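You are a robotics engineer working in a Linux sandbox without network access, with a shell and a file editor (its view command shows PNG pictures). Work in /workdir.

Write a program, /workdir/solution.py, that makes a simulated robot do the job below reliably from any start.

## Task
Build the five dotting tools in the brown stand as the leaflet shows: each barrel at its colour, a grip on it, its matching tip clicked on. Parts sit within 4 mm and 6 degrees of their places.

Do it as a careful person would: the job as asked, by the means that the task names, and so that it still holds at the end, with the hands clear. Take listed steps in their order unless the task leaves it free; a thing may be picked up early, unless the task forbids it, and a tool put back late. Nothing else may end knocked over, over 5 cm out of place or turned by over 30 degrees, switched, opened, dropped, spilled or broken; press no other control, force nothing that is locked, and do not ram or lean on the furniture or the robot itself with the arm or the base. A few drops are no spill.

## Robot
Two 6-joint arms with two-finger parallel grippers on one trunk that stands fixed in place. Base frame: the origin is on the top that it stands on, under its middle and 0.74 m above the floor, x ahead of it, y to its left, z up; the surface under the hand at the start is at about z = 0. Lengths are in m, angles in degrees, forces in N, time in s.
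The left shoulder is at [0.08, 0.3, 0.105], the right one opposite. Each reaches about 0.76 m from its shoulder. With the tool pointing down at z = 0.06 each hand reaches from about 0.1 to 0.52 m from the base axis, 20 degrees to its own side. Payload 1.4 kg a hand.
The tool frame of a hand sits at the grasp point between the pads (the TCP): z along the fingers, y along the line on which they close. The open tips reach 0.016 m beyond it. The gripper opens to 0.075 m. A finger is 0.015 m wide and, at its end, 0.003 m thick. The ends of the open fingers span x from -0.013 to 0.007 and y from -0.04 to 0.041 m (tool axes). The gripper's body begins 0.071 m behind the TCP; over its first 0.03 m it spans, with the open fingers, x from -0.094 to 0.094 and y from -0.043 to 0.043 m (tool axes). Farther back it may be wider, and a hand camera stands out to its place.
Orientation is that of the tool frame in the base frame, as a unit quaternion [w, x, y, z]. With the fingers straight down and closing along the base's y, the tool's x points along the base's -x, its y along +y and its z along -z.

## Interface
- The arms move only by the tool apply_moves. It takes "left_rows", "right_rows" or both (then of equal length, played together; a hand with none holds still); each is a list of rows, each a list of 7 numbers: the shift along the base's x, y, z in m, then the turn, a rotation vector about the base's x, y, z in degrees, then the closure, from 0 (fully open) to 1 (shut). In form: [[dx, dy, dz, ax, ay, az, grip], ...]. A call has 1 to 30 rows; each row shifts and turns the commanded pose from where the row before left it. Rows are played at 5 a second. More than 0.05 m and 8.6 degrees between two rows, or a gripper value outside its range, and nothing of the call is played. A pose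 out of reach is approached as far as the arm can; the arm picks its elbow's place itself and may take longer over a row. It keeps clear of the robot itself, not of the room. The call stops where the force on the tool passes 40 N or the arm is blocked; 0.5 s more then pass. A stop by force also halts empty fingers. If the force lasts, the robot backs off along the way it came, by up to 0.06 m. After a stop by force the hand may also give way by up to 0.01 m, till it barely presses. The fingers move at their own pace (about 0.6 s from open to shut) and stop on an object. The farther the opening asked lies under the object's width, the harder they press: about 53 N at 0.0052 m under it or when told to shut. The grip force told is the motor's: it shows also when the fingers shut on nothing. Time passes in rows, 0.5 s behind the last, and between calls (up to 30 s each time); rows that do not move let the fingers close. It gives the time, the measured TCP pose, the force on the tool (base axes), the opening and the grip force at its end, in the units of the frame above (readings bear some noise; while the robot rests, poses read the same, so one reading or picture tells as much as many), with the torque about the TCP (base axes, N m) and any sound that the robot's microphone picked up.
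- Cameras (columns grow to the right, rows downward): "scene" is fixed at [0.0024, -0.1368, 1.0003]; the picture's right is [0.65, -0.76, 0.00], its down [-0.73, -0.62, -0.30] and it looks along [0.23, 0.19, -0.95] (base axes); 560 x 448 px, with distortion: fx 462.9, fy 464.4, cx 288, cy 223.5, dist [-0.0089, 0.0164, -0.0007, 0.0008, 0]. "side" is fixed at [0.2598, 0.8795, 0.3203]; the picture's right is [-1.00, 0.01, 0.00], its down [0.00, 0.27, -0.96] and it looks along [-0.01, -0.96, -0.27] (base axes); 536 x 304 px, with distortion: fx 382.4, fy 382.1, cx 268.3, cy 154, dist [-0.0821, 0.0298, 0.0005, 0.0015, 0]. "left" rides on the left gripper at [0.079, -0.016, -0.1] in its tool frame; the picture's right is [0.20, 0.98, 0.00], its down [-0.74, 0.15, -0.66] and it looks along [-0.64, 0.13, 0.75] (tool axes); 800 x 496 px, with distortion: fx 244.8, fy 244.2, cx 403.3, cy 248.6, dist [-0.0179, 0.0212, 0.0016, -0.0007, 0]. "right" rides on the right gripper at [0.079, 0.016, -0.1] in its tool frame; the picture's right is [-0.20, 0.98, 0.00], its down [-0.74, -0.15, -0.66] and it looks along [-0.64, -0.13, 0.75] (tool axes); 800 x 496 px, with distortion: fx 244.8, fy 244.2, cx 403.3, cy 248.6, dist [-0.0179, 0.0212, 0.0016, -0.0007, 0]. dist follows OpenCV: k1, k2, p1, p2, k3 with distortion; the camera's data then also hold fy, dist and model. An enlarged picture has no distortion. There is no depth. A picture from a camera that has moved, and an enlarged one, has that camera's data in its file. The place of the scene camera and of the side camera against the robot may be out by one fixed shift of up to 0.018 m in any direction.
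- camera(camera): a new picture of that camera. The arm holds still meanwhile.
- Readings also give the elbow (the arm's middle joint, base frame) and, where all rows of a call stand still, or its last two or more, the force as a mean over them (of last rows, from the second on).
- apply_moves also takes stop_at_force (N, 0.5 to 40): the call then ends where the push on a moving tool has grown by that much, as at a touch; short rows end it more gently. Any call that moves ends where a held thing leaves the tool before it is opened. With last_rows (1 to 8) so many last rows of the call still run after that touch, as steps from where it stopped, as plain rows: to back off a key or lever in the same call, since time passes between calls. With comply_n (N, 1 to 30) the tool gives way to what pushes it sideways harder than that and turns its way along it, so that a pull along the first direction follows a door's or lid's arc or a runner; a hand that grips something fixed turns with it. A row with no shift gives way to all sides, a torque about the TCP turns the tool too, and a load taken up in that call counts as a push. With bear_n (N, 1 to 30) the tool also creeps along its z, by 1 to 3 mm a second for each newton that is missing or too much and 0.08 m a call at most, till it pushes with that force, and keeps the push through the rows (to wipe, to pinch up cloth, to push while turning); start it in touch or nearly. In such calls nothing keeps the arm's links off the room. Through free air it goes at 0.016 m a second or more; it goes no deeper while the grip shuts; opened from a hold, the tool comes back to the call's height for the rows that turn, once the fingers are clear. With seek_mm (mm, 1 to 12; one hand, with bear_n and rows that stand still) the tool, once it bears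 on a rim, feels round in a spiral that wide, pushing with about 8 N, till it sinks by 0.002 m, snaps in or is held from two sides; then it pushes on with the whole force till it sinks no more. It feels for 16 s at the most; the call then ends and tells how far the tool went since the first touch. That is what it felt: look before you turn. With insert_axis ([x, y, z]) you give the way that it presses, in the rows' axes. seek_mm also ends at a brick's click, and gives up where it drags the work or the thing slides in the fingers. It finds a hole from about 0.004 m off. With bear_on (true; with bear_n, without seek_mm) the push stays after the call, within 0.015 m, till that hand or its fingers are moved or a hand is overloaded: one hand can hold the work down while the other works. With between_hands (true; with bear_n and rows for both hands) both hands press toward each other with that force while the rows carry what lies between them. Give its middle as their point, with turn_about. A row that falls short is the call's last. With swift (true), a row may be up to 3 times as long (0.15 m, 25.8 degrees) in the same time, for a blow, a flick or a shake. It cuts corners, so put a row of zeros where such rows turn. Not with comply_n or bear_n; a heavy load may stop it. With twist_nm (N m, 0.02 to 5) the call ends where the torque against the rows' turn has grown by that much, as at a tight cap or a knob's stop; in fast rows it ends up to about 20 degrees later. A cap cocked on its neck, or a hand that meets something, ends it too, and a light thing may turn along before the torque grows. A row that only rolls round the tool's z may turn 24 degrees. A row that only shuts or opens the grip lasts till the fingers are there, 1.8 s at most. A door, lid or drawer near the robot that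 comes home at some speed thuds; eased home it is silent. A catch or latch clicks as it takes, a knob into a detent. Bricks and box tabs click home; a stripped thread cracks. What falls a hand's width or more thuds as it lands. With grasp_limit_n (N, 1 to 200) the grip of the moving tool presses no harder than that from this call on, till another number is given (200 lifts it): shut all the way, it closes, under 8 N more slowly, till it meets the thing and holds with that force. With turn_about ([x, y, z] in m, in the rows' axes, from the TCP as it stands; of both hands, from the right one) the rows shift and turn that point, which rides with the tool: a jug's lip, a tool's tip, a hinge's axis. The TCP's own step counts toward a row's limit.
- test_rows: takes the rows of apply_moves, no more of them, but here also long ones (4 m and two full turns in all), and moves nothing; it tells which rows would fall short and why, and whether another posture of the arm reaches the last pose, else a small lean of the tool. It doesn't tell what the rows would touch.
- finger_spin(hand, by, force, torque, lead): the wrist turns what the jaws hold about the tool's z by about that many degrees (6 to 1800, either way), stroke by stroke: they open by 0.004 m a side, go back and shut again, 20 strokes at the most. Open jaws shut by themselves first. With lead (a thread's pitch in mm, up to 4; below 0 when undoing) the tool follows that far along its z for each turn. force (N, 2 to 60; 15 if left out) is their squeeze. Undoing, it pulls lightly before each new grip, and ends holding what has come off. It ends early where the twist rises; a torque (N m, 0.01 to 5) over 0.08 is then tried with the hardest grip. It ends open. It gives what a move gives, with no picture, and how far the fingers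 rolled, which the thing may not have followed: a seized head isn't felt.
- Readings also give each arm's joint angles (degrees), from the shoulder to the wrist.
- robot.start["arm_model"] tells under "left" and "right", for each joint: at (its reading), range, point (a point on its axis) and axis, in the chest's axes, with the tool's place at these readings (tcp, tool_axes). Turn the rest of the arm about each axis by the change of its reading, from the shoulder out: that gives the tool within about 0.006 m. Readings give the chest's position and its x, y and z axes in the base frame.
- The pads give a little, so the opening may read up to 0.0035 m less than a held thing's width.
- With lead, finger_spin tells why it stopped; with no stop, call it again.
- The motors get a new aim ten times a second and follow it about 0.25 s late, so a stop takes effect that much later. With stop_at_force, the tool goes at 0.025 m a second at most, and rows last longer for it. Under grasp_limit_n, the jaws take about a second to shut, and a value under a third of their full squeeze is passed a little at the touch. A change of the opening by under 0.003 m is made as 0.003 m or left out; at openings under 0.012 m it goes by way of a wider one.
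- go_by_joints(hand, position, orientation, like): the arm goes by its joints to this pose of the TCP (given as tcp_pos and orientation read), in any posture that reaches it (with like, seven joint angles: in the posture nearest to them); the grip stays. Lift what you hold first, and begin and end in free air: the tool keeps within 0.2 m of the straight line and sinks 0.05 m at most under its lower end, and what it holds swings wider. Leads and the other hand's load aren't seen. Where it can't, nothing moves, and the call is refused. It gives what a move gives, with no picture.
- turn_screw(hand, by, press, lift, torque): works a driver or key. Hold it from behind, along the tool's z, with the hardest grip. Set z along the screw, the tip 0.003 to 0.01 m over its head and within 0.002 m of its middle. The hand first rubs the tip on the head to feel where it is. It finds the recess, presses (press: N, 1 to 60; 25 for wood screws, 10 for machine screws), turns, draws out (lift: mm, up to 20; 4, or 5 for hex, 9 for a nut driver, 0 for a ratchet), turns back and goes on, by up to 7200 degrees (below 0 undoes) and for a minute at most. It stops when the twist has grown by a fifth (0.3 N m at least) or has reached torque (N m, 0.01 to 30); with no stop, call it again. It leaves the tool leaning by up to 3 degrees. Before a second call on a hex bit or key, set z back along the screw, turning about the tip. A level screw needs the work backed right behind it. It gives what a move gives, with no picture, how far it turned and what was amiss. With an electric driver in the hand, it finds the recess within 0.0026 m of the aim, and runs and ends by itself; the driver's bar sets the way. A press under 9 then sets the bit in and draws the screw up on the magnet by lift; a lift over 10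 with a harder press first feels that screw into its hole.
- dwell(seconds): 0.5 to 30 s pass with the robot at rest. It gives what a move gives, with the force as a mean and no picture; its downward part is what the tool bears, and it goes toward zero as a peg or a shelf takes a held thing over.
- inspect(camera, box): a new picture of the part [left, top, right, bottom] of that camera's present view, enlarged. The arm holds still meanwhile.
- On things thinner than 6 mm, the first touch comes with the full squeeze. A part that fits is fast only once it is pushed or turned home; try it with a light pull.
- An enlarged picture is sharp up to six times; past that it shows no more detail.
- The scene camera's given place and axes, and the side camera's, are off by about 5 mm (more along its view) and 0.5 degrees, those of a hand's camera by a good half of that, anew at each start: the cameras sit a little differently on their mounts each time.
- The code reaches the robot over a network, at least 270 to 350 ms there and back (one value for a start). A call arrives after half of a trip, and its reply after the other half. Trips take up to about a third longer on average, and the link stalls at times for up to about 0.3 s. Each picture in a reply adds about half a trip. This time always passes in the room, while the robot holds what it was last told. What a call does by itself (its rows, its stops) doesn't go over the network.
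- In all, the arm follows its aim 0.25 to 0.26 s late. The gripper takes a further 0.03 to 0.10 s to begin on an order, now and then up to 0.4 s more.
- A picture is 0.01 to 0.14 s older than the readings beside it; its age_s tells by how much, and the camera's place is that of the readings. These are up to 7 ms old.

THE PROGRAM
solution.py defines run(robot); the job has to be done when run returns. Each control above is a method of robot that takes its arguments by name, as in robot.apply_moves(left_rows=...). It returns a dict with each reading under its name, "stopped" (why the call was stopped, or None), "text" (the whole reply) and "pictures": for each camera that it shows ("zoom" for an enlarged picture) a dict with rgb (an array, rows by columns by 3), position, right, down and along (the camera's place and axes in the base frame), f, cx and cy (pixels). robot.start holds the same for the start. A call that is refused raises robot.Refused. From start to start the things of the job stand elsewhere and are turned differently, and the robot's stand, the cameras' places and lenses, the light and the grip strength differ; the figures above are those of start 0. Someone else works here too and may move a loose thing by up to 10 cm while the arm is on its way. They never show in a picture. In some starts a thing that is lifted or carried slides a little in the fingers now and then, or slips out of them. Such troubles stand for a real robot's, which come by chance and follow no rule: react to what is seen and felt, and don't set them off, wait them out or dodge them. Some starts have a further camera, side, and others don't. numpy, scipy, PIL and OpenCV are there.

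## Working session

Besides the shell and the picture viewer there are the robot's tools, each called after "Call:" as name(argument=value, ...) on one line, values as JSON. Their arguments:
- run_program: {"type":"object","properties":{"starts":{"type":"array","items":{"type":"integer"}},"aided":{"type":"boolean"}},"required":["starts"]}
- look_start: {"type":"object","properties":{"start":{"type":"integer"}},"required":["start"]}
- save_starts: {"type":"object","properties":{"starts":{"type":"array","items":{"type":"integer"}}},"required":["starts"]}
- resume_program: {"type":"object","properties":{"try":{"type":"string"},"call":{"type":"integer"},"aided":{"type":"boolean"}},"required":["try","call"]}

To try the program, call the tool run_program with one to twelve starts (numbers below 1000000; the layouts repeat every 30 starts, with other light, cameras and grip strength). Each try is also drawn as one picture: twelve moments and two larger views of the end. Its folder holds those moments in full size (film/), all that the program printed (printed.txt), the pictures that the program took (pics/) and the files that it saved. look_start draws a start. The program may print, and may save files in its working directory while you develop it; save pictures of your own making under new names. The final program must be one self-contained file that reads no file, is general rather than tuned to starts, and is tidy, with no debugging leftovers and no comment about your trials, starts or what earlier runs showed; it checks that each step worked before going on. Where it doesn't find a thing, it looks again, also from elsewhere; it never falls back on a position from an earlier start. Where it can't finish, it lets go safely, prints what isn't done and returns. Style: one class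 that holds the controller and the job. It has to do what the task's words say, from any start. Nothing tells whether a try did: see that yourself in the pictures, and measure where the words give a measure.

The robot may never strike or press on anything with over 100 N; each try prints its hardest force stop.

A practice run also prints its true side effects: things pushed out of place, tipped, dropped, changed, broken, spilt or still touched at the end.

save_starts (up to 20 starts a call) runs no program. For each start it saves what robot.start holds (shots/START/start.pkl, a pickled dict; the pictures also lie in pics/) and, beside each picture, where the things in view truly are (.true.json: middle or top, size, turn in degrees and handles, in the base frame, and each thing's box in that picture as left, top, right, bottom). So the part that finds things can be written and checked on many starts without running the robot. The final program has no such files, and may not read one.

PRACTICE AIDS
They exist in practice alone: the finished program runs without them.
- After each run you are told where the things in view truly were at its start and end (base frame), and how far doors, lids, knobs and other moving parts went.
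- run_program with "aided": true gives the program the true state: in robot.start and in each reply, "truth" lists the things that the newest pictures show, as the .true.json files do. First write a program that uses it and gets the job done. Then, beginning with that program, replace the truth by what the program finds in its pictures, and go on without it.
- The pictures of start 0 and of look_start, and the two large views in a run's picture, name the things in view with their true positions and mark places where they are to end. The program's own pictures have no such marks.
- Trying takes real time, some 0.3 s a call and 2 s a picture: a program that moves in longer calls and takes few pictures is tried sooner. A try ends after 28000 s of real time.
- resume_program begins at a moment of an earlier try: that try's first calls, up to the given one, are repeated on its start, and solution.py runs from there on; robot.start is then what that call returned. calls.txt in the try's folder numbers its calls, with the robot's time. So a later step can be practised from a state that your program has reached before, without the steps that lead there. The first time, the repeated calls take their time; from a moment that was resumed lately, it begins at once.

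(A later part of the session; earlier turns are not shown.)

```bash
cd /workdir; ls; wc -l src/*.py; cat build.sh; cat src/00_head.py
```

```text
build.sh
dev
m.py
pics
res.sh
runs
shots
solution.py
src
start0
v
   490 src/00_head.py
   129 src/10_arm.py
   159 src/20_vision.py
   223 src/30_motion.py
   114 src/40_calibrate.py
   136 src/50_parts.py
   118 src/60_plan.py
   326 src/70_handle.py
   143 src/80_job.py
    77 src/90_debug.py
  1915 total
#!/bin/bash
# build.sh [tail files...]
cd /workdir; cat src/[0-8]*.py "$@" > solution.py; python3 -c "import ast;ast.parse(open('/workdir/solution.py').read())"; wc -l solution.py
"""Builds the five dotting tools in the brown stand: the barrels, then the grips, then the tips.

Each arm is first calibrated against the stand. Parts are located by fitting their outlines to the
hand cameras' pictures, and each one is lined up with its seat in the pictures of both hands before
it is pushed home. Poses are 4x4 matrices in the base frame; a part's origin is the middle of the end
that points down in the finished tool, and its z is its axis.
"""
from itertools import permutations
from types import SimpleNamespace as Record

import cv2
import numpy as np
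from scipy.linalg import block_diag
from scipy.ndimage import binary_fill_holes
from scipy.sparse.csgraph import dijkstra
from scipy.spatial.distance import cdist
from scipy.spatial.transform import Rotation

MM = 0.001
DEG = np.pi / 180
AHEAD, LEFT, UP = np.eye(3)
POINTING_DOWN = np.diag([-1.0, 1.0, -1.0])
OTHER = {"left": "right", "right": "left"}
SIDE = {"left": 1, "right": -1}

# Colours as log(red / green) and log(blue / green), less those of the wooden board.
COLOURS = {"red": (0.58, 0.14), "yellow": (0.05, -0.58), "green": (-0.58, -0.16),
           "blue": (-0.45, 0.53), "purple": (0.14, 0.66)}
GREY = np.array([-0.13, 0.24])
BACKGROUNDS = [(0.0, 0.0), (0.14, -0.1), GREY]

# Parts as (height, radius) along their axes; bores as (height, radius) of each open end.
PROFILES = {
    "barrel": MM * np.array([(0, 4.7), (0.8, 5.5), (74, 5.5), (74.01, 4.25), (111.3, 4.25), (112, 3.55)]),
    "grip": MM * np.array([(0, 6.9), (30, 6.9)]),
    "tip": MM * np.array([(0, 6.6), (0.4, 7), (12, 7), (25, 2.9)]),
}
BORES = {"barrel": [], "grip": [(0, 4.9 * MM), (30 * MM, 4.9 * MM)], "tip": [(0, 4.8 * MM)]}
LENGTHS = {"barrel": 112 * MM, "grip": 30 * MM, "tip": 39 * MM}
PIN_RADIUS = 2 * MM
# How a lying part slopes, and how high its middle then is: a barrel lies on the board or in the rack.
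LYING_SLOPES = {"barrel": 0, "grip": 0, "tip": 0.22}
LYING_HEIGHTS = {"barrel": (5.5 * MM, 15 * MM), "grip": (7 * MM,), "tip": (6.7 * MM,)}
# How far over its hole's floor a part ends, and how far it slides into or onto what takes it.
SEAT_HEIGHTS = {"barrel": 0, "grip": 74 * MM, "tip": 104.5 * MM}
ENTRY_DEPTHS = {"barrel": 30 * MM, "grip": 38 * MM, "tip": 7.5 * MM}
# How far a part may be off its seat's axis to be lowered, and how far it may end over its seat.
ENTRY_TOLERANCES = {"barrel": 1.1 * MM, "grip": 0.7 * MM, "tip": 0.6 * MM}
SEAT_TOLERANCE = 2.5 * MM
# Ways to hold a part, in degrees and mm, the best first: the fingers' pitch from the axis, how far their ends pass
# it and at what height; the part's width there, the least height of a finger on it, the heights for merely moving
# it, the height for pressing it home from above, and the most force for that in N.
HOLDS = {
    "barrel": Record(pitches=(68, 73, 63, 78, 58, 85, 40), depths=(7, 5, 3.5), heights=(87, 92), width=8.5, lowest=75,
                     any_heights=(87, 55, 25), press_height=98, force=8),
    "grip": Record(pitches=(30, 20, 40, 10, 50, 0, 60, 70, 80, 90), depths=(8, 5, 3.5), heights=(20, 23), width=14,
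                   lowest=8, any_heights=(15, 8, 22), press_height=14, force=8),
    "tip": Record(pitches=(72, 77, 67, 82, 62, 87, 52, 92, 40, 25), depths=(5, 4, 3), heights=(10.5, 12), width=14,
                  lowest=2.3, any_heights=(8, 11, 4), press_height=5, force=33),
}
ANY_PITCHES, ANY_DEPTHS = (90, -90, 103, -103, 75, -75, 118, -118, 60, -60, 30, 0), (5, 3.5, 2)
TIGHT_PITCHES, TIGHT_SKEWS, TIGHT_DEPTHS = (90, -90, 108, -108, 72, -72), (0, 15, -15, 30, -30), (3, 1.5)
PRESS_PITCHES = DEG * np.array([11, 14, 8, 18])
TIP_START_FORCE = 4
WRIST_COMPLIANCE = 5.8 * DEG

# The stand's origin is the top of its middle hole; its y runs along the row.
STAND_TOP, BOARD_TOP = 49 * MM, 9 * MM
HOLE_SPACING = 46 * MM
HOLE_RADIUS, CHAMFER_RADIUS, CHAMFER_DEPTH = 5.78 * MM, 6.78 * MM, 1.26 * MM
DOT_OFFSET, DOT_RADIUS = MM * np.array([-28, 0, 0.2]), 7.92 * MM
STAND_FAR_EDGE = 32.1 * MM
STAND_BOX = MM * np.array([(-46, -120, -40), (34, 120, 0)])
BOARD_BOXES = MM * np.array([[(-116, -400, -60), (184, 400, -40)],
                             [(-46, 160, -40), (-36, 370, -25)], [(6, 160, -40), (16, 370, -25)]])
LEAFLET_FOOT, LEAFLET_LEAN = MM * np.array([202, 0, -49]), 30 * DEG
LEAFLET_BOX = MM * np.array([(0, -300, 0), (100, 300, 330)])
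WITHIN_WALLS = MM * np.array([(-1000, -620, -1000), (390, 620, 600)])
WORK_AREA = MM * np.array([(-260, -600, -70), (215, 600, 60)])

# The robot: the radius of its middle post by height, an arm's base, and spheres for the links from the wrist back,
# each as the joint before it, its shares of the link's length along and across it, and its radius in mm.
POST_HEIGHTS, POST_RADII = MM * np.array([(70, 110), (55, 42)])
BASE_BOXES = MM * np.array([[(-40, -112, 0), (41, 112, 56)], [(-38, -44, 0), (49, 44, 133)]])
LINK_SPHERES = np.array([(4, 0.45, 0.06, 38), (3, 1.1, -0.23, 42), (3, 0.19, 0.02, 45), (2, 0.98, 0, 50),
                         (2, 0.85, -0.04, 48), (2, 0.66, -0.07, 40), (2, 0.49, -0.1, 40), (2, 0.33, -0.08, 43),
                         (2, 0.1, -0.2, 75), (1, 1, 0, 46), (1, 0.8, 0, 45), (1, 0.6, -0.02, 45), (1, 0.4, -0.04, 45),
                         (1, 0.17, -0.01, 47), (1, -0.03, -0.01, 47)])
UPPER_ARM = slice(-6, None)

# A finger in the tool frame: its flat side at FINGER_FLAT, and by z its sloping side and thickness.
FINGER_FLAT, FINGER_END = 6.5 * MM, 15.6 * MM
FINGER_Z = MM * np.array([-71, -52, -40, -10, 15.6])
FINGER_SLOPE = MM * np.array([-95, -95, -56, -28, -5])
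FINGER_THICKNESS = MM * np.array([30, 28, 21.5, 7.4, 3])
FULL_OPENING, FINGER_GAP, TIGHT_GAP = 75 * MM, 6 * MM, 3 * MM
HOVER, RISES = 55 * MM, MM * np.array([0, 12, 30, 55])
ARM_GAP, TRAVEL_GAP, TRAVEL_FLOOR = 10 * MM, 12 * MM, 45 * MM
JOINT_WEIGHTS = np.array([1, 1, 1, 0.6, 0.6, 0.4])
SIGHT_STEPS = MM * np.r_[1:20:2, 20:60:4, 60:200:7]

# What is expected of an arm's errors: its joints' offsets, scales and sag per N m, its base, its camera's mounting.
JOINT_ERRORS, BASE_ERRORS, MOUNT_ERRORS = slice(0, 18), slice(18, 21), slice(21, 27)
ERROR_MEANS = np.r_[np.zeros(12), DEG * np.array([0, 0.07, 0.05, 0.4, 1.2, 1.2]), np.zeros(9)]
ERROR_SIZES = np.r_[DEG * np.array([0.5, 0.5, 0.5, 3, 2, 3]), np.full(6, 0.007),
                    DEG * np.array([0.01, 0.03, 0.08, 0.2, 0.6, 0.6]), np.full(6, 2.5 * MM), np.full(3, 0.3 * DEG)]
CALIBRATION_HEADINGS = [(0, 10), (10, 55), (55, 60), (45, 35), (75, 10), (30, 0), (-15, 25)]
STAND_SPOTS = [(0.26, 0.06), (0.26, 0.16), (0.26, -0.06), (0.36, 0.06), (0.2, 0)]
# Spots to look at for parts, from the stand's first place; the first ones are where the parts are laid out.
SEARCH_SPOTS = MM * np.array([(0, 265), (-100, -130), (50, -200), (-100, -260), (50, -350), (-100, -390),
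                              (-110, 30), (-110, 180), (110, 80), (110, -70), (130, 260), (0, 420), (-130, 340),
                              (0, -490), (150, -450), (160, -270), (0, 0), (-200, -100), (-200, 100)])
LAID_OUT_SPOTS = 6
# The share of its outline that a picture has to bear out for a part to be taken as there.
LEAST_QUALITY = {"barrel": 0.6, "grip": 0.7, "tip": 0.55}
MOST_STEPS, MOST_SETBACKS, PASSES = 18, 5, 3
FIXED = 1e-12 * np.eye(6)


def among(thing, things):
    return any(thing is other for other in things)


def unit(v):
    return v / np.maximum(np.linalg.norm(v, axis=-1, keepdims=True), 1e-12)


def turn(vector):
    """The rotation matrices of rotation vectors."""
    vector = np.asarray(vector, float)
    return Rotation.from_rotvec(vector.reshape(-1, 3)).as_matrix().reshape(vector.shape + (3,))


def turn_vector(matrix):
    return Rotation.from_matrix(matrix).as_rotvec()


def pose(rotation, position):
    rotation, position = np.asarray(rotation), np.asarray(position)
    result = np.zeros(np.broadcast_shapes(rotation.shape[:-2], position.shape[:-1]) + (4, 4))
    result[..., :3, :3], result[..., :3, 3], result[..., 3, 3] = rotation, position, 1
    return result


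def pose_along(axis, position):
    """A pose whose z is the axis; if that lies flat, its x points down."""
    x = unit(np.cross(LEFT if abs(axis[2]) > 0.8 else np.cross(UP, axis), axis))
    return pose(np.column_stack([x, np.cross(axis, x), axis]), position)


def place(frame, points):
    """Points given in a frame, in the frame's parent."""
    return np.asarray(points) @ np.swapaxes(frame[..., :3, :3], -1, -2) + (
        frame[..., None, :3, 3] if frame.ndim > 2 else frame[:3, 3])


def within(frame, points):
    """Points given in a frame's parent, in the frame."""
    return (points - frame[:3, 3]) @ frame[:3, :3]


def shifted(frame, shift):
    return pose(frame[..., :3, :3], frame[..., :3, 3] + shift)


def twisted(frame, twist):
    """A frame shifted by twist[:3] and turned about its origin by twist[3:]."""
    return pose(turn(twist[..., 3:]) @ frame[..., :3, :3], frame[..., :3, 3] + twist[..., :3])


def twist_between(start, end):
    rotation = end[..., :3, :3] @ np.swapaxes(start[..., :3, :3], -1, -2)
    return np.concatenate([end[..., :3, 3] - start[..., :3, 3], turn_vector(rotation)], -1)


def carry(lever):
    """Restates a twist about one point as a twist about a point this much farther on."""
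    result = np.eye(6)
    result[:3, 3:] = np.cross(np.eye(3), lever).T
    return result


def spread(shift, angle, axes=np.eye(3)):
    """The covariance of a twist from its standard deviations along and about the axes."""
    both = np.kron(np.eye(2), axes)
    return both @ np.diag(np.r_[np.broadcast_to(shift, 3), np.broadcast_to(angle, 3)] ** 2) @ both.T


def heading(azimuth, pitch):
    """Tool axes for fingers that are raised by pitch from straight down toward the azimuth."""
    return turn(np.multiply.outer(azimuth, UP)) @ turn(np.multiply.outer(pitch, -LEFT)) @ POINTING_DOWN


def grid(*axes):
    return [a.ravel() for a in np.meshgrid(*axes, indexing="ij")]


def circle(count):
    angle = np.linspace(0, 2 * np.pi, count, endpoint=False)
    return np.column_stack([np.cos(angle), np.sin(angle), np.zeros(count)])


def outside_distance(excess):
    """The signed distance to a solid from the amounts by which a point passes each of its limits."""
    return np.linalg.norm(np.maximum(excess, 0), axis=-1) + np.minimum(excess.max(-1), 0)


def box_distance(points, box):
    return outside_distance(np.maximum(box[0] - points, points - box[1]))


def part_distance(points, part):
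    local = within(part.pose, points)
    height, radius = local[..., 2], np.hypot(local[..., 0], local[..., 1])
    profile = PROFILES[part.kind]
    surface = np.interp(height, *profile.T, right=PIN_RADIUS if part.kind == "tip" else None)
    return outside_distance(np.stack([radius - surface, np.maximum(-height, height - LENGTHS[part.kind])], -1))


def part_spheres(kind):
    """Spheres (x, y, z, radius) in a part's frame that stand for it."""
    heights = np.arange(4 * MM, LENGTHS[kind] + MM, 7 * MM)
    return np.column_stack([0 * heights, 0 * heights, heights, np.interp(heights, *PROFILES[kind].T)])


def part_points(part):
    """Points all over a part's surface."""
    return place(part.pose, np.vstack([r * circle(12) + h * UP for h, r in PROFILES[part.kind]]))


def middle(part):
    return place(part.pose, PROFILES[part.kind][-1, 0] / 2 * UP)


def new_part(kind, colour, axis, position):
    """A part; its seat is the colour of the tool that it has been built into."""
    return Record(kind=kind, colour=colour, pose=pose_along(axis, position), quality=0, seat=None, height=np.inf, clicked=False)


def same_place(part, other):
    return np.linalg.norm(middle(part) - middle(other)) < 12 * MM


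def same(part, other):
    """Whether two findings must be of one part: there is but one barrel and one tip of each colour."""
    return same_place(part, other) or part.kind != "grip" and (part.kind, part.colour) == (other.kind, other.colour)


def grasp_at(pitch, depth, height):
    """The tool's pose in a part's frame, with the fingers' ends so deep past the axis at that height."""
    rotation = heading(0 * pitch, pitch)
    return pose(rotation, np.multiply.outer(height, UP) - rotation[..., 2] * np.expand_dims(FINGER_END - depth, -1))


def new_grasp(kind, tool, cost=0, tight=False):
    """A way to hold a part: the tool's pose in its frame, the part's width between the fingers and their opening."""
    askew = abs(tool[2, 1])
    by_ends = askew > 0.8
    width = LENGTHS[kind] if by_ends else HOLDS[kind].width * MM
    opening = width + 2 * (TIGHT_GAP if tight else FINGER_GAP) + (0 if by_ends else 25 * MM * askew)
    return Record(pose=tool, cost=cost, width=width, opening=opening, tight=tight)


def grasps(kind, for_seating):
    """Ways to hold a part, the best first. Those for seating it leave its lower end free."""
    hold = HOLDS[kind]
    choices = (hold.pitches, hold.depths, hold.heights) if for_seating else (ANY_PITCHES, ANY_DEPTHS, hold.any_heights)
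    pitch, depth, height = (values * size for values, size in zip(grid(*choices), (DEG, MM, MM)))
    costs = (abs(abs(pitch) - pitch[0]) / (25 * DEG) + abs(depth - depth[0]) / (5 * MM)
             + abs(height - height[0]) / (hold.heights[0] * MM))
    free = height - FINGER_FLAT * np.sin(pitch) - depth * np.cos(pitch) > hold.lowest * MM
    tools = grasp_at(pitch, depth, height)
    return [new_grasp(kind, tools[k], costs[k]) for k in np.argsort(costs) if free[k] or not for_seating]


def tight_grasps(kind):
    """Ways to pinch a part that lies close to something: with barely open fingers, also askew or by its ends."""
    choices = list(zip(*grid(TIGHT_PITCHES, TIGHT_SKEWS, TIGHT_DEPTHS, HOLDS[kind].any_heights, [0])))
    if LENGTHS[kind] < FULL_OPENING:
        choices += zip(*grid([90 + LYING_SLOPES[kind] / DEG], (90, -90), [5], [LENGTHS[kind] / 2 / MM], range(-4, 5, 2)))
    found = []
    for pitch, skew, depth, height, aside in choices:
        tool = grasp_at(np.array(pitch * DEG), depth * MM, height * MM) @ pose(turn(skew * DEG * UP), 0 * UP)
        cost = abs(skew) / 30 + (5 - depth) / 2 + abs(aside) / 4
        found.append(new_grasp(kind, shifted(tool, aside * MM * tool[:3, 0]), cost, tight=True))
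    return sorted(found, key=lambda grasp: grasp.cost)


def way_down(tools):
    """The tool's poses on its way straight down to these, from the last to the first."""
    return np.array([shifted(tools, rise * UP) for rise in RISES])


def open_width(kind):
    return HOLDS[kind].width * MM + 2 * FINGER_GAP


SPINS = pose(turn(np.outer(np.arange(0, 360, 10) * DEG, UP)), np.zeros(3))


def hand_distance(points, opening):
    """The distance from points in the tool frame to the fingers and the gripper's body."""
    x, y, z = points[..., 0], np.abs(points[..., 1]) - opening / 2, points[..., 2]
    fingers = np.stack([np.maximum(x - FINGER_FLAT, 0.7 * (np.interp(z, FINGER_Z, FINGER_SLOPE) - x)),
                        np.maximum(-y, y - np.interp(z, FINGER_Z, FINGER_THICKNESS)),
                        np.maximum(z - FINGER_END, FINGER_Z[0] - z)], -1)
    body = MM * np.array([(-95, -45, -200), (8, 45, -68)])
    return np.minimum(outside_distance(fingers), box_distance(points, body))


def hand_spheres(opening, camera):
    """Spheres (x, y, z, radius) in the tool frame that stand for the hand."""
    spheres = []
    for z, count in ((14, 3), (10, 3), (4, 3), (-4, 3), (-14, 3), (-26, 3), (-40, 3), (-58, 4)):
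        radius = np.interp(z * MM, FINGER_Z, FINGER_THICKNESS) / 2
        slope = np.interp(z * MM, FINGER_Z, FINGER_SLOPE)
        for x in np.linspace(FINGER_FLAT - radius, slope + radius, count):
            spheres += [(x, side * (opening / 2 + radius), z * MM, radius) for side in (-1, 1)]
    spheres += [(-90 * MM, side * (opening / 2 + y * MM), -57 * MM, 6 * MM) for side in (-1, 1) for y in (6, 22)]
    spheres += [(x * MM, y * MM, -78 * MM, 18 * MM) for x in (-9, -44, -79) for y in (-29, 0, 29)]
    spheres += [(-44 * MM, 0, z * MM, 32 * MM) for z in (-115, -150)] + [(-44 * MM, 0, -185 * MM, 42 * MM)]
    spheres += [(x * MM, camera[1], -118 * MM, 9 * MM) for x in (10, 32, 54)]
    return np.array(spheres + [(*(camera + MM * np.array([5, 0, -6])), 18 * MM)])


def part_outline(part, eye):
    """The edges that a part shows to an eye, as (points, tangents, outward directions, look inside)."""
    eye = within(part.pose, eye)
    profile = PROFILES[part.kind]
    closed = np.vstack([(0, 0), profile, (profile[-1, 0], 0)])
    normals = unit(np.diff(closed, axis=0) * (1, -1))
    ring = circle(40)
    facing = [(ring @ eye - r) * n_r + (eye[2] - h) * n_h for (h, r), (n_r, n_h) in zip(closed, normals)]
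    pieces = []
    for k, (h, r) in enumerate(profile):
        rim = ring[(facing[k] > 0) != (facing[k + 1] > 0)]
        n_r, n_h = normals[k] + normals[k + 1]
        if normals[k + 1, 1] >= normals[k, 1] and (k == 0 or h - profile[k - 1, 0] > 0.1 * MM):
            pieces.append((r * rim + h * UP, np.cross(UP, rim), n_r * rim + n_h * UP))
    for (h0, r0), (h1, r1), (n_r, n_h) in zip(profile, profile[1:], normals[1:]):
        cosine = (r0 * n_r - (eye[2] - h0) * n_h) / max(n_r * np.hypot(*eye[:2]), 1e-9)
        if h1 - h0 > 2 * MM and abs(cosine) < 1:
            along = np.linspace(0.03, 0.97, int(min((h1 - h0) / MM, 40)))[:, None]
            for angle in np.arctan2(eye[1], eye[0]) + np.arccos(cosine) * np.array([-1, 1]):
                radial = np.array([np.cos(angle), np.sin(angle), 0])
                low, line = r0 * radial + h0 * UP, (r1 - r0) * radial + (h1 - h0) * UP
                pieces.append((low + along * line, 0 * along + line, 0 * along + radial))
    edges = [(*map(np.vstack, zip(*pieces)), part.colour)]
    for h, r in BORES[part.kind]:
        if unit(eye - h * UP)[2] * (1 if h else -1) > 0.3:
            edges.append((r * ring + h * UP, np.cross(UP, ring), ring, "dark"))
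            if part.kind == "grip" and part.pose[2, 2] * (1 if h else -1) > 0.7:
                near = ring[ring @ eye > profile[0, 1]]
                edges.append((profile[0, 1] * near + h * UP, np.cross(UP, near), near, "white"))
    return edges


def stand_outline(stand, eye):
    """The colour dots, the dark parts of the holes and the stand's far edge."""
    eye = within(stand.pose, eye)
    ring = circle(28)
    edges = []
    for colour, hole in stand.holes.items():
        edges.append((hole + DOT_OFFSET + DOT_RADIUS * ring, np.cross(UP, ring), ring, colour))
        drift = (eye - hole) * (1, 1, 0) * CHAMFER_DEPTH / eye[2]
        low = ring[np.linalg.norm(HOLE_RADIUS * ring + drift, axis=1) < CHAMFER_RADIUS - 0.1 * MM]
        high = ring[np.linalg.norm(CHAMFER_RADIUS * ring - drift, axis=1) < HOLE_RADIUS - 0.1 * MM]
        both = np.vstack([low, high])
        points = hole + np.vstack([HOLE_RADIUS * low - CHAMFER_DEPTH * UP, CHAMFER_RADIUS * high])
        edges.append((points, np.cross(UP, both), both, "dark"))
    if eye[2] < STAND_FAR_EDGE - eye[0]:
        along = np.linspace(-0.11, 0.11, 50)[:, None]
        edges.append((STAND_FAR_EDGE * AHEAD + along * LEFT, 0 * along + LEFT, 0 * along + AHEAD, "dark"))
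    return edges


def finger_outline(fingers, eye):
    """The ends of the open fingers, as the hand's own camera sees them."""
    along = np.linspace(0, 1, 12)[:, None]
    edges = []
    for side in (-1, 1):
        pieces = []
        for start, end, outward in (((5.5, 0.5, 15.2), (5.5, 2.3, 15.2), (1, 0, 1)),
                                    ((3.5, 0, 15.2), (-3.7, 0, 15.2), (0, -1, 0)),
                                    ((-6.4, 0, 13.7), (-18.5, 0, 0), (0, -1, 0)),
                                    ((6.3, 2.9, 12), (6.3, 5, 0), (0, 1, 0))):
            start, end, outward = MM * np.array([start, end, outward]) * (1, side, 1)
            start, end = start + side * fingers.opening / 2 * LEFT, end + side * fingers.opening / 2 * LEFT
            pieces.append((start + along * (end - start), 0 * along + end - start, 0 * along + outward))
        edges.append((*map(np.vstack, zip(*pieces)), "dark"))
    return edges


OUTLINES = {"stand": stand_outline, "fingers": finger_outline, **dict.fromkeys(PROFILES, part_outline)}


def chroma(rgb):
    light = np.log(rgb + 8)
    return light[..., [0, 2]] - light[..., [1]]


def project(view, points):
    local = within(view.pose, points)
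    return local[..., :2] / np.maximum(local[..., 2:], MM) * view.focal + view.centre


def silhouette(view, part):
    return cv2.convexHull(np.float32(project(view, part_points(part))))


def sight(view, pixels):
    """The directions in which a view's pixels look."""
    flat = (np.asarray(pixels, float) - view.centre) / view.focal
    return np.concatenate([flat, np.ones_like(flat[..., :1])], -1) @ view.pose[:3, :3].T


def on_level(view, pixels, height):
    rays = sight(view, pixels)
    return view.pose[:3, 3] + rays * (height - view.pose[2, 3]) / np.minimum(rays[..., 2:], -1e-3)


def sample(image, pixels):
    return cv2.remap(image, pixels.astype(np.float32), None, cv2.INTER_LINEAR, borderMode=cv2.BORDER_REPLICATE)


def membership(view, colour):
    """How surely each pixel has the colour, from 0 to 1."""
    if colour not in view.members:
        def distance(point):
            return cv2.magnitude(*cv2.split(view.chroma - np.float32(point)))
        rivals = BACKGROUNDS + [point for name, point in COLOURS.items() if name != colour]
        lead = np.minimum.reduce([distance(point) for point in rivals]) - distance(COLOURS[colour])
        view.members[colour] = np.clip(0.5 + lead / 0.3, 0, 1)
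    return view.members[colour]


def widen_membership(view, colour):
    """Counts faintly tinged pixels beside a colour's patches in: at a slant, a part mostly mirrors the wood."""
    member, full = membership(view, colour), np.float32(COLOURS[colour])
    share = view.chroma @ full / (full @ full)
    tinge = np.clip(share / 0.15 - 1, 0, 1) * (cv2.magnitude(*cv2.split(view.chroma - share[..., None] * full)) < 0.15)
    beside = cv2.distanceTransform(np.uint8(member < 0.9), cv2.DIST_L2, 3) < 0.022 * view.focal
    view.members[colour] = np.maximum(member, tinge * beside)


def patches(view, colour):
    """The pixels of each patch of a colour. White is what is greyer than its surroundings and not dark."""
    if colour in COLOURS:
        return blobs(membership(view, colour) > 0.5, 40)
    greyness = np.uint8(np.clip(view.chroma @ np.float32(unit(GREY)) * 300 + 100, 0, 255))
    lead = (np.float32(greyness) - cv2.medianBlur(greyness, 2 * int(np.clip(view.focal / 8, 50, 125)) + 1)) / 300
    coloured = np.maximum.reduce([membership(view, name) for name in COLOURS]) > 0.5
    green = view.rgb[..., 1]
    possible = (cv2.dilate(np.uint8(coloured), np.ones((7, 7))) == 0) & (green > 0.45 * np.median(green))
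    return [pixels for least in (0.07, 0.13) for pixels in blobs(possible & (lead > least), 120)]


def edge_strength(view, look, pixels, normals, gap):
    """From 0 to 1, how well the picture shows an edge here with the given look on its inner side."""
    def at(image, outward):
        return sample(image, pixels + outward * gap * normals)

    step = at(view.light, 1) - at(view.light, -1)
    if look == "dark":
        return np.clip(step.mean(-1) / 0.25, 0, 1)
    contrast = np.clip((np.linalg.norm(step, axis=-1) + 2 * step.std(-1) - 0.04) / 0.16, 0, 1)
    if look not in COLOURS:
        return contrast
    member = membership(view, look)
    outer, inner = (np.linalg.norm(at(view.chroma, side) - COLOURS[look], axis=-1) for side in (1, -1))
    plain = np.clip((np.minimum(outer, 0.7) - inner) / 0.2, 0, 1) * np.minimum(3 * at(member, -2.5), 1)
    # A glossy part mirrors its surroundings at its outline, so its colour may begin only farther in.
    glossy = contrast * np.maximum(at(member, -2.5), at(member, -5)) * (1 - at(member, 1))
    return np.maximum(plain, 0.85 * glossy)


def blobs(mask, least):
    """The pixels (column, row) of each patch of a mask that has at least so many."""
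    count, labels, stats, _ = cv2.connectedComponentsWithStats(mask.astype(np.uint8))
    return [np.argwhere(labels == k)[:, ::-1] for k in range(1, count) if stats[k, cv2.CC_STAT_AREA] >= least]


def enclosed(pixels):
    """The pixels of the holes in a patch."""
    corner = pixels.min(0)
    mask = np.zeros(np.ptp(pixels, axis=0) + 1, bool)
    mask[tuple((pixels - corner).T)] = True
    return np.argwhere(binary_fill_holes(mask) & ~mask) + corner
```

```bash
cd /workdir; cat src/10_arm.py src/20_vision.py
```

```text
class DottingToolBuilder:
    """The robot's controller and the job."""

    def __init__(self, robot):
        self.robot = robot
        self.readings = dict(robot.start)
        self.arms = {hand: self.describe_arm(hand) for hand in SIDE}
        self.covariance = block_diag(*(self.error_spread(hand) for hand in SIDE),
                                     spread(MM * np.array([15, 15, 1]), DEG * np.array([0.05, 0.05, 3])))
        self.stand = self.board = self.last_seen = None
        self.parts, self.poor_sights = [], []
        self.part_missing = self.seat_missing = False
        self.caution = 0
        self.random = np.random.default_rng(0)

    # ----- The arms' geometry -----

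    def describe_arm(self, hand):
        model, picture = self.readings["arm_model"][hand], self.readings["pictures"][hand]
        moving = [k for k, (low, high) in enumerate(model["range"]) if high > low]
        chest = np.array(self.readings["chest position"])
        points, axes = np.array(model["point"])[moving] + chest, unit(np.array(model["axis"])[moving])
        tool = pose(Rotation.from_matrix(np.transpose(model["tool_axes"])).as_matrix(), model["tcp"] + chest)
        wrist = points[5] + axes[5] * ((points[4] - points[5]) @ axes[5])
        in_plane = [np.hypot(*(p - points[0])[:2]) + 1j * p[2] for p in (*points[1:4], wrist)]
        height, width = picture["rgb"].shape[:2]
        board = cv2.blur(picture["rgb"][:height // 3, width // 3:3 * width // 4].astype(np.float32), (3, 3))
        mount = np.linalg.inv(self.read_pose(hand)) @ self.read_camera(picture)
        return Record(points=points, axes=axes, tool=tool, wrist=within(tool, wrist),
                      at=np.array(model["at"])[moving] * DEG, limits=np.array(model["range"])[moving] * DEG,
                      shoulder=in_plane[0], links=np.diff(in_plane), read_mount=mount, mount=mount,
                      focal=picture["f"], centre=np.array([picture["cx"], picture["cy"]]),
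                      size=np.array([width, height]), wood=np.median(chroma(board), axis=(0, 1)),
                      slots=np.arange(len(ERROR_MEANS)) + len(ERROR_MEANS) * list(SIDE).index(hand),
                      errors=ERROR_MEANS.copy(), closure=0.0, held=None, in_hand=None, skew=np.eye(4))

    def error_spread(self, hand):
        """The covariance of an arm's errors. Its readings are zeroed on the tool's place at the start."""
        arm = self.arms[hand]
        mix = np.diag(ERROR_SIZES)
        mix[BASE_ERRORS, :6] = -np.cross(arm.axes, arm.tool[:3, 3] - arm.points).T * ERROR_SIZES[:6]
        return mix @ mix.T

    @staticmethod
    def read_camera(picture):
        axes = np.column_stack([picture["right"], picture["down"], picture["along"]])
        return pose(Rotation.from_matrix(axes).as_matrix(), picture["position"])

    def read_pose(self, hand):
        w, x, y, z = self.readings[hand + "_orientation"]
        return pose(Rotation.from_quat([x, y, z, w]).as_matrix(), self.readings[hand + "_tcp_pos"])

    def joints(self, hand):
        """The joint readings, taken from the tool's pose, which is told more finely."""
        return self.inverse(hand, self.read_pose(hand))[0][0]

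    def opening(self, hand):
        return self.readings[hand + "_opening"]

    def forward(self, hand, joints):
        """The tool's pose as it would be read, and a point on and the direction of each joint's axis."""
        arm = self.arms[hand]
        joints = np.atleast_2d(joints)
        frame = np.tile(np.eye(4), (len(joints), 1, 1))
        points, axes = [], []
        for point, axis, change in zip(arm.points, arm.axes, (joints - arm.at).T):
            points.append(frame[:, :3, :3] @ point + frame[:, :3, 3])
            axes.append(frame[:, :3, :3] @ axis)
            rotation = turn(np.outer(change, axis))
            frame = frame @ pose(rotation, point - rotation @ point)
        return frame @ arm.tool, np.stack(points, 1), np.stack(axes, 1)

    def inverse(self, hand, poses):
        """The joint angles at which these poses are read, and how far they are inside their limits."""
        arm = self.arms[hand]
        poses = np.concatenate([arm.tool[None], np.reshape(poses, (-1, 4, 4))])
        wrist = poses[:, :3, :3] @ arm.wrist + poses[:, :3, 3] - arm.points[0] * (1, 1, 0)
        swing = np.arctan2(wrist[:, 1], wrist[:, 0])
        rest = turn(np.outer(-swing, UP)) @ poses[:, :3, :3] @ POINTING_DOWN
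        pitch = np.arctan2(rest[:, 0, 2], rest[:, 2, 2])
        yaw, roll = -np.arcsin(np.clip(rest[:, 1, 2], -1, 1)), np.arctan2(rest[:, 1, 0], rest[:, 1, 1])
        upper, fore, last = arm.links
        span = (np.hypot(wrist[:, 0], wrist[:, 1]) + 1j * wrist[:, 2] - arm.shoulder
                - last * np.exp(-1j * (pitch - pitch[0])))
        cosine = (abs(span) ** 2 - abs(upper) ** 2 - abs(fore) ** 2) / (2 * abs(upper) * abs(fore))
        elbow = np.arccos(np.clip(cosine, -1, 1))
        elbow -= elbow[0]
        shoulder = np.angle((upper + fore * np.exp(-1j * elbow)) / span)
        angles = np.column_stack([swing, shoulder, elbow, pitch - shoulder - elbow, yaw, roll])
        senses = np.sign(arm.axes[range(6), [2, 1, 1, 1, 0, 2]])
        joints = (arm.at + senses * (angles - angles[0]))[1:]
        margin = np.minimum(joints - arm.limits[:, 0], arm.limits[:, 1] - joints).min(1)
        return joints, np.where(abs(cosine[1:]) < 0.97, margin, -1)

    def error_factors(self, hand, joints):
        """By how much each joint is off for a unit of its offset, of its scale's error and of its sag."""
        tools, points, axes = self.forward(hand, joints)
        hand_middle = place(tools, [(-0.044, 0, -0.1)])[:, 0]
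        torque = np.zeros(points.shape[:2])
        for mass, where, carried_by in ((1.1, points[:, 2], 2), (0.9, points[:, 3], 3),
                                        (0.6, points[:, 4], 4), (0.7, hand_middle, 6)):
            moment = np.cross(where[:, None] - points, -9.8 * mass * UP)
            torque[:, :carried_by] += (moment * axes).sum(-1)[:, :carried_by]
        return np.stack([np.ones_like(torque), np.atleast_2d(joints) - self.arms[hand].at, torque], 1)

    def joint_errors(self, hand, joints):
        return (self.error_factors(hand, joints) * self.arms[hand].errors[JOINT_ERRORS].reshape(3, 6)).sum(1)

    def true_forward(self, hand, joints):
        """As forward, but where the arm truly is, as well as the calibration knows."""
        tools, points, axes = self.forward(hand, joints + self.joint_errors(hand, joints))
        shift = self.arms[hand].errors[BASE_ERRORS]
        return shifted(tools, shift), points + shift, axes

    def tool_pose(self, hand):
        return self.true_forward(hand, self.joints(hand))[0][0]

    def reach(self, hand, poses, most_turn=15 * DEG):
        """The joint readings at which the tool truly has these poses, and their margins.

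        The calibration does not hold near singular postures, where the base's error amounts to large turns of joints.
        """
        arm = self.arms[hand]
        true, margin = self.inverse(hand, shifted(poses, -arm.errors[BASE_ERRORS]))
        joints = true - self.joint_errors(hand, true - self.joint_errors(hand, true))
        regular = 2 * (most_turn - np.abs(self.inverse(hand, poses)[0] - true))
        margins = np.min([joints - arm.limits[:, 0], arm.limits[:, 1] - joints, regular], axis=(0, 2))
        return joints, np.where(margin == -1, -1, margins)

    # ----- Pictures -----

    def camera_model(self, hand, joints):
        """Where a camera is expected, how each unknown of the calibration twists it, and what is left to chance."""
        arm = self.arms[hand]
        tool, points, axes = (value[0] for value in self.true_forward(hand, joints))
        camera = tool @ arm.mount
        motion = np.hstack([np.cross(axes, camera[:3, 3] - points), axes]).T
        terms = np.zeros((6, len(self.covariance)))
        terms[:, arm.slots] = np.hstack([*(motion * factors for factors in self.error_factors(hand, joints)[0]),
                                         np.eye(6, 3), np.kron(np.eye(2), tool[:3, :3])])
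        if self.stand:
            terms[:, -6:] = -carry(camera[:3, 3] - self.stand.pose[:3, 3])
        return camera, terms, spread(0.3 * MM, 0.1 * DEG) + (0.12 * DEG) ** 2 * motion @ motion.T

    def make_view(self, hand, picture):
        arm = self.arms[hand]
        read = self.read_camera(picture)
        joints = self.inverse(hand, read @ np.linalg.inv(arm.read_mount))[0][0]
        camera, terms, noise = self.camera_model(hand, joints)
        rgb = cv2.GaussianBlur(picture["rgb"].astype(np.float32), (0, 0), 0.8)
        return Record(hand=hand, read=read, joints=joints, pose=camera, spread=terms @ self.covariance @ terms.T + noise,
                      focal=picture["f"], centre=np.array([picture["cx"], picture["cy"]]), size=np.array(rgb.shape[1::-1]),
                      hands=[(self.tool_pose(name), self.opening(name)) for name in self.arms],
                      rgb=rgb, light=np.log(rgb + 8), chroma=chroma(rgb) - np.float32(arm.wood), members={})

    def photograph(self, hand, points, border):
        """An enlarged picture of the points and so much around them."""
        arm = self.arms[hand]
        wide = Record(pose=self.tool_pose(hand) @ arm.mount, focal=arm.focal, centre=arm.centre)
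        points = np.reshape(points, (-1, 3))
        pixels = project(wide, points)
        border = border * arm.focal / np.linalg.norm(points - wide.pose[:3, 3], axis=1, keepdims=True)
        low, high = (np.clip(end, 0, arm.size) for end in ((pixels - border).min(0), (pixels + border).max(0)))
        half = np.clip(((high - low) / arm.size).max(), 1 / 6, 1) * arm.size / 2
        centre = np.clip((low + high) / 2, half, arm.size - half)
        reply = self.robot.inspect(camera=hand, box=np.r_[centre - half, centre + half].round().astype(int).tolist())
        return self.make_view(hand, reply["pictures"]["zoom"])

    def seen_tool(self, view):
        """The pose of the tool that goes with a view of its own camera."""
        return view.pose @ np.linalg.inv(self.arms[view.hand].mount)

    def sight_clearance(self, eye, points, hands, skip=()):
        """By how much the lines from an eye to the points miss the parts, the stand and the hands."""
        offset = eye[..., None, :] - points
        length = np.linalg.norm(offset, axis=-1, keepdims=True)
        steps = np.minimum(SIGHT_STEPS, 0.9 * length)
        samples = points[..., None, :] + (offset / length)[..., None, :] * steps[..., None]
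        distances = [hand_distance(within(tool, samples), opening) for tool, opening in hands]
        distances += [part_distance(samples, part) for part in self.parts if not among(part, skip)]
        if self.stand and not among(self.stand, skip):
            distances.append(box_distance(within(self.stand.pose, samples), STAND_BOX) + MM)
        return np.min(distances + [np.ones(samples.shape[:-1])], axis=(0, -1))

    def edges(self, view, body):
        """The body's edges in the picture, without those that something hides."""
        eye = view.pose[:3, 3]
        found = []
        for points, tangents, outward, look in OUTLINES[body.kind](body, eye):
            points, axes = place(body.pose, points), body.pose[:3, :3]
            across = np.cross(tangents @ axes.T, points - eye)
            across *= np.sign((across * (outward @ axes.T)).sum(1, keepdims=True))
            normals, pixels = unit(across @ view.pose[:3, :2]), project(view, points)
            shown = ((pixels > 3) & (pixels < view.size - 4)).all(1)
            if body.kind != "fingers" and shown.any():
                shown[shown] = self.sight_clearance(eye, points[shown], view.hands, [body]) > 0.6 * MM
            if shown.sum() >= 4:
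                scale = view.focal / np.median(within(view.pose, points)[:, 2])
                found.append(Record(points=points[shown], pixels=pixels[shown], normals=normals[shown],
                                    look=look, scale=scale))
        return found

    @staticmethod
    def best_shift(view, edges, reach):
        """The shift within reach that lays the edges best on the picture, and their strengths there."""
        gap = max(1.5, 0.5 * MM * edges[0].scale, reach * edges[0].scale / 18)
        steps = np.arange(0, reach * edges[0].scale + gap / 2, gap)
        shifts = np.column_stack(grid(*[np.r_[-steps[:0:-1], steps]] * 2))
        strengths = np.hstack([edge_strength(view, e.look, e.pixels + shifts[:, None], e.normals, 1.2 * gap)
                               for e in edges])
        best = np.argmax(strengths.mean(1) - 0.03 * np.linalg.norm(shifts, axis=1) / (reach * edges[0].scale))
        return shifts[best], strengths[best]

    @staticmethod
    def find_edge(view, edge, reach):
        """How many pixels outward from each point of the edge the picture shows it, and how clearly."""
        gap = max(1.5, reach / 6)
        offsets = np.linspace(-reach, reach, 33)
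        pixels = edge.pixels[:, None] + offsets[:, None] * edge.normals[:, None]
        normals = edge.normals[:, None]
        strength = edge_strength(view, edge.look, pixels, normals, max(1.4 * gap, 0.45 * MM * edge.scale))
        slope = np.linalg.norm(sample(view.rgb, pixels + gap / 2 * normals)
                               - sample(view.rgb, pixels - gap / 2 * normals), axis=-1)
        score = strength * np.sqrt(slope) * np.exp(-0.5 * (offsets / reach) ** 2)
        peak = score.argmax(1)
        rows = np.arange(len(peak))
        weights = np.maximum(slope - 0.6 * slope[rows, peak, None], 0) + 1e-9
        weights *= np.abs(offsets - offsets[peak, None]) <= gap
        return weights @ offsets / weights.sum(1), strength[rows, peak]

    def fit(self, views, bodies, spreads, reach, riders=()):
        """Moves the views and the bodies, within their spreads, till the outlines lie on the pictures.

        The riders move with the last body. Returns the share of each body's outline (columns) that each picture
        (rows) bears out.
        """
        things = [*views, *bodies]
        ridden = [np.linalg.inv(bodies[-1].pose) @ rider.pose for rider in riders]
        priors = [thing.pose for thing in things]
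        stiffness = block_diag(*(np.linalg.inv(s) for s in [view.spread for view in views] + spreads))
        support = np.zeros((len(views), len(bodies)))
        for search in (None, None, 1.6 * MM, 1.6 * MM, 0.8 * MM, 0.8 * MM, 0.4 * MM, 0.3 * MM):
            rows, misses, trusts, sizes = [], [], [], []
            for v, view in enumerate(views):
                for b, body in enumerate(bodies):
                    edges = self.edges(view, body)
                    borne_out = []
                    for k, edge in enumerate(edges):
                        if search:
                            pixels = max(2.5, search * edge.scale)
                            miss, trust = self.find_edge(view, edge, pixels)
                        else:
                            if body.kind == "stand" and edge.look == "dark":
                                continue
                            if body.kind not in PROFILES or k == 0:
                                shift, strength = self.best_shift(view, edges if body.kind in PROFILES else [edge], reach)
                            pixels = 3 * MM * edge.scale
                            miss, trust = edge.normals @ shift, np.full(len(edge.pixels), strength.mean() ** 4)
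                        local = within(view.pose, edge.points)
                        gradient = np.column_stack([edge.normals, -(edge.normals * local[:, :2]).sum(1) / local[:, 2]])
                        gradient = (gradient * view.focal / local[:, 2:]) @ view.pose[:3, :3].T
                        row = np.zeros((len(miss), len(things), 6))
                        for index, sense in ((v, -1), (len(views) + b, 1)):
                            lever = edge.points - things[index].pose[:3, 3]
                            row[:, index] = sense * np.hstack([gradient, np.cross(lever, gradient)])
                        rows.append(row.reshape(len(miss), -1))
                        misses.append(miss)
                        trusts.append(trust)
                        sizes.append(np.full(len(miss), pixels / 3))
                        borne_out.append(trust * (np.abs(miss) < max(1.2, 0.22 * MM * edge.scale)))
                    support[v, b] = np.concatenate(borne_out).mean() if borne_out else 0
            if not rows:
                break
            rows, misses, trusts, sizes = map(np.concatenate, (rows, misses, trusts, sizes))
            strayed = np.concatenate([twist_between(prior, thing.pose) for prior, thing in zip(priors, things)])
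            step = np.zeros_like(strayed)
            for slack in (3, 2, 1, 1):
                weights = trusts / (1 + ((misses - rows @ step) / (slack * sizes)) ** 2) / (2 * sizes) ** 2
                covariance = np.linalg.inv((rows.T * weights) @ rows + stiffness)
                step = covariance @ ((rows.T * weights) @ misses - stiffness @ strayed)
            for k, thing in enumerate(things):
                own = slice(6 * k, 6 * k + 6)
                thing.pose, thing.doubt = twisted(thing.pose, step[own]), covariance[own, own]
            for rider, offset in zip(riders, ridden):
                rider.pose = bodies[-1].pose @ offset
            reach = max(reach / 2, 2 * MM)
        return support
```

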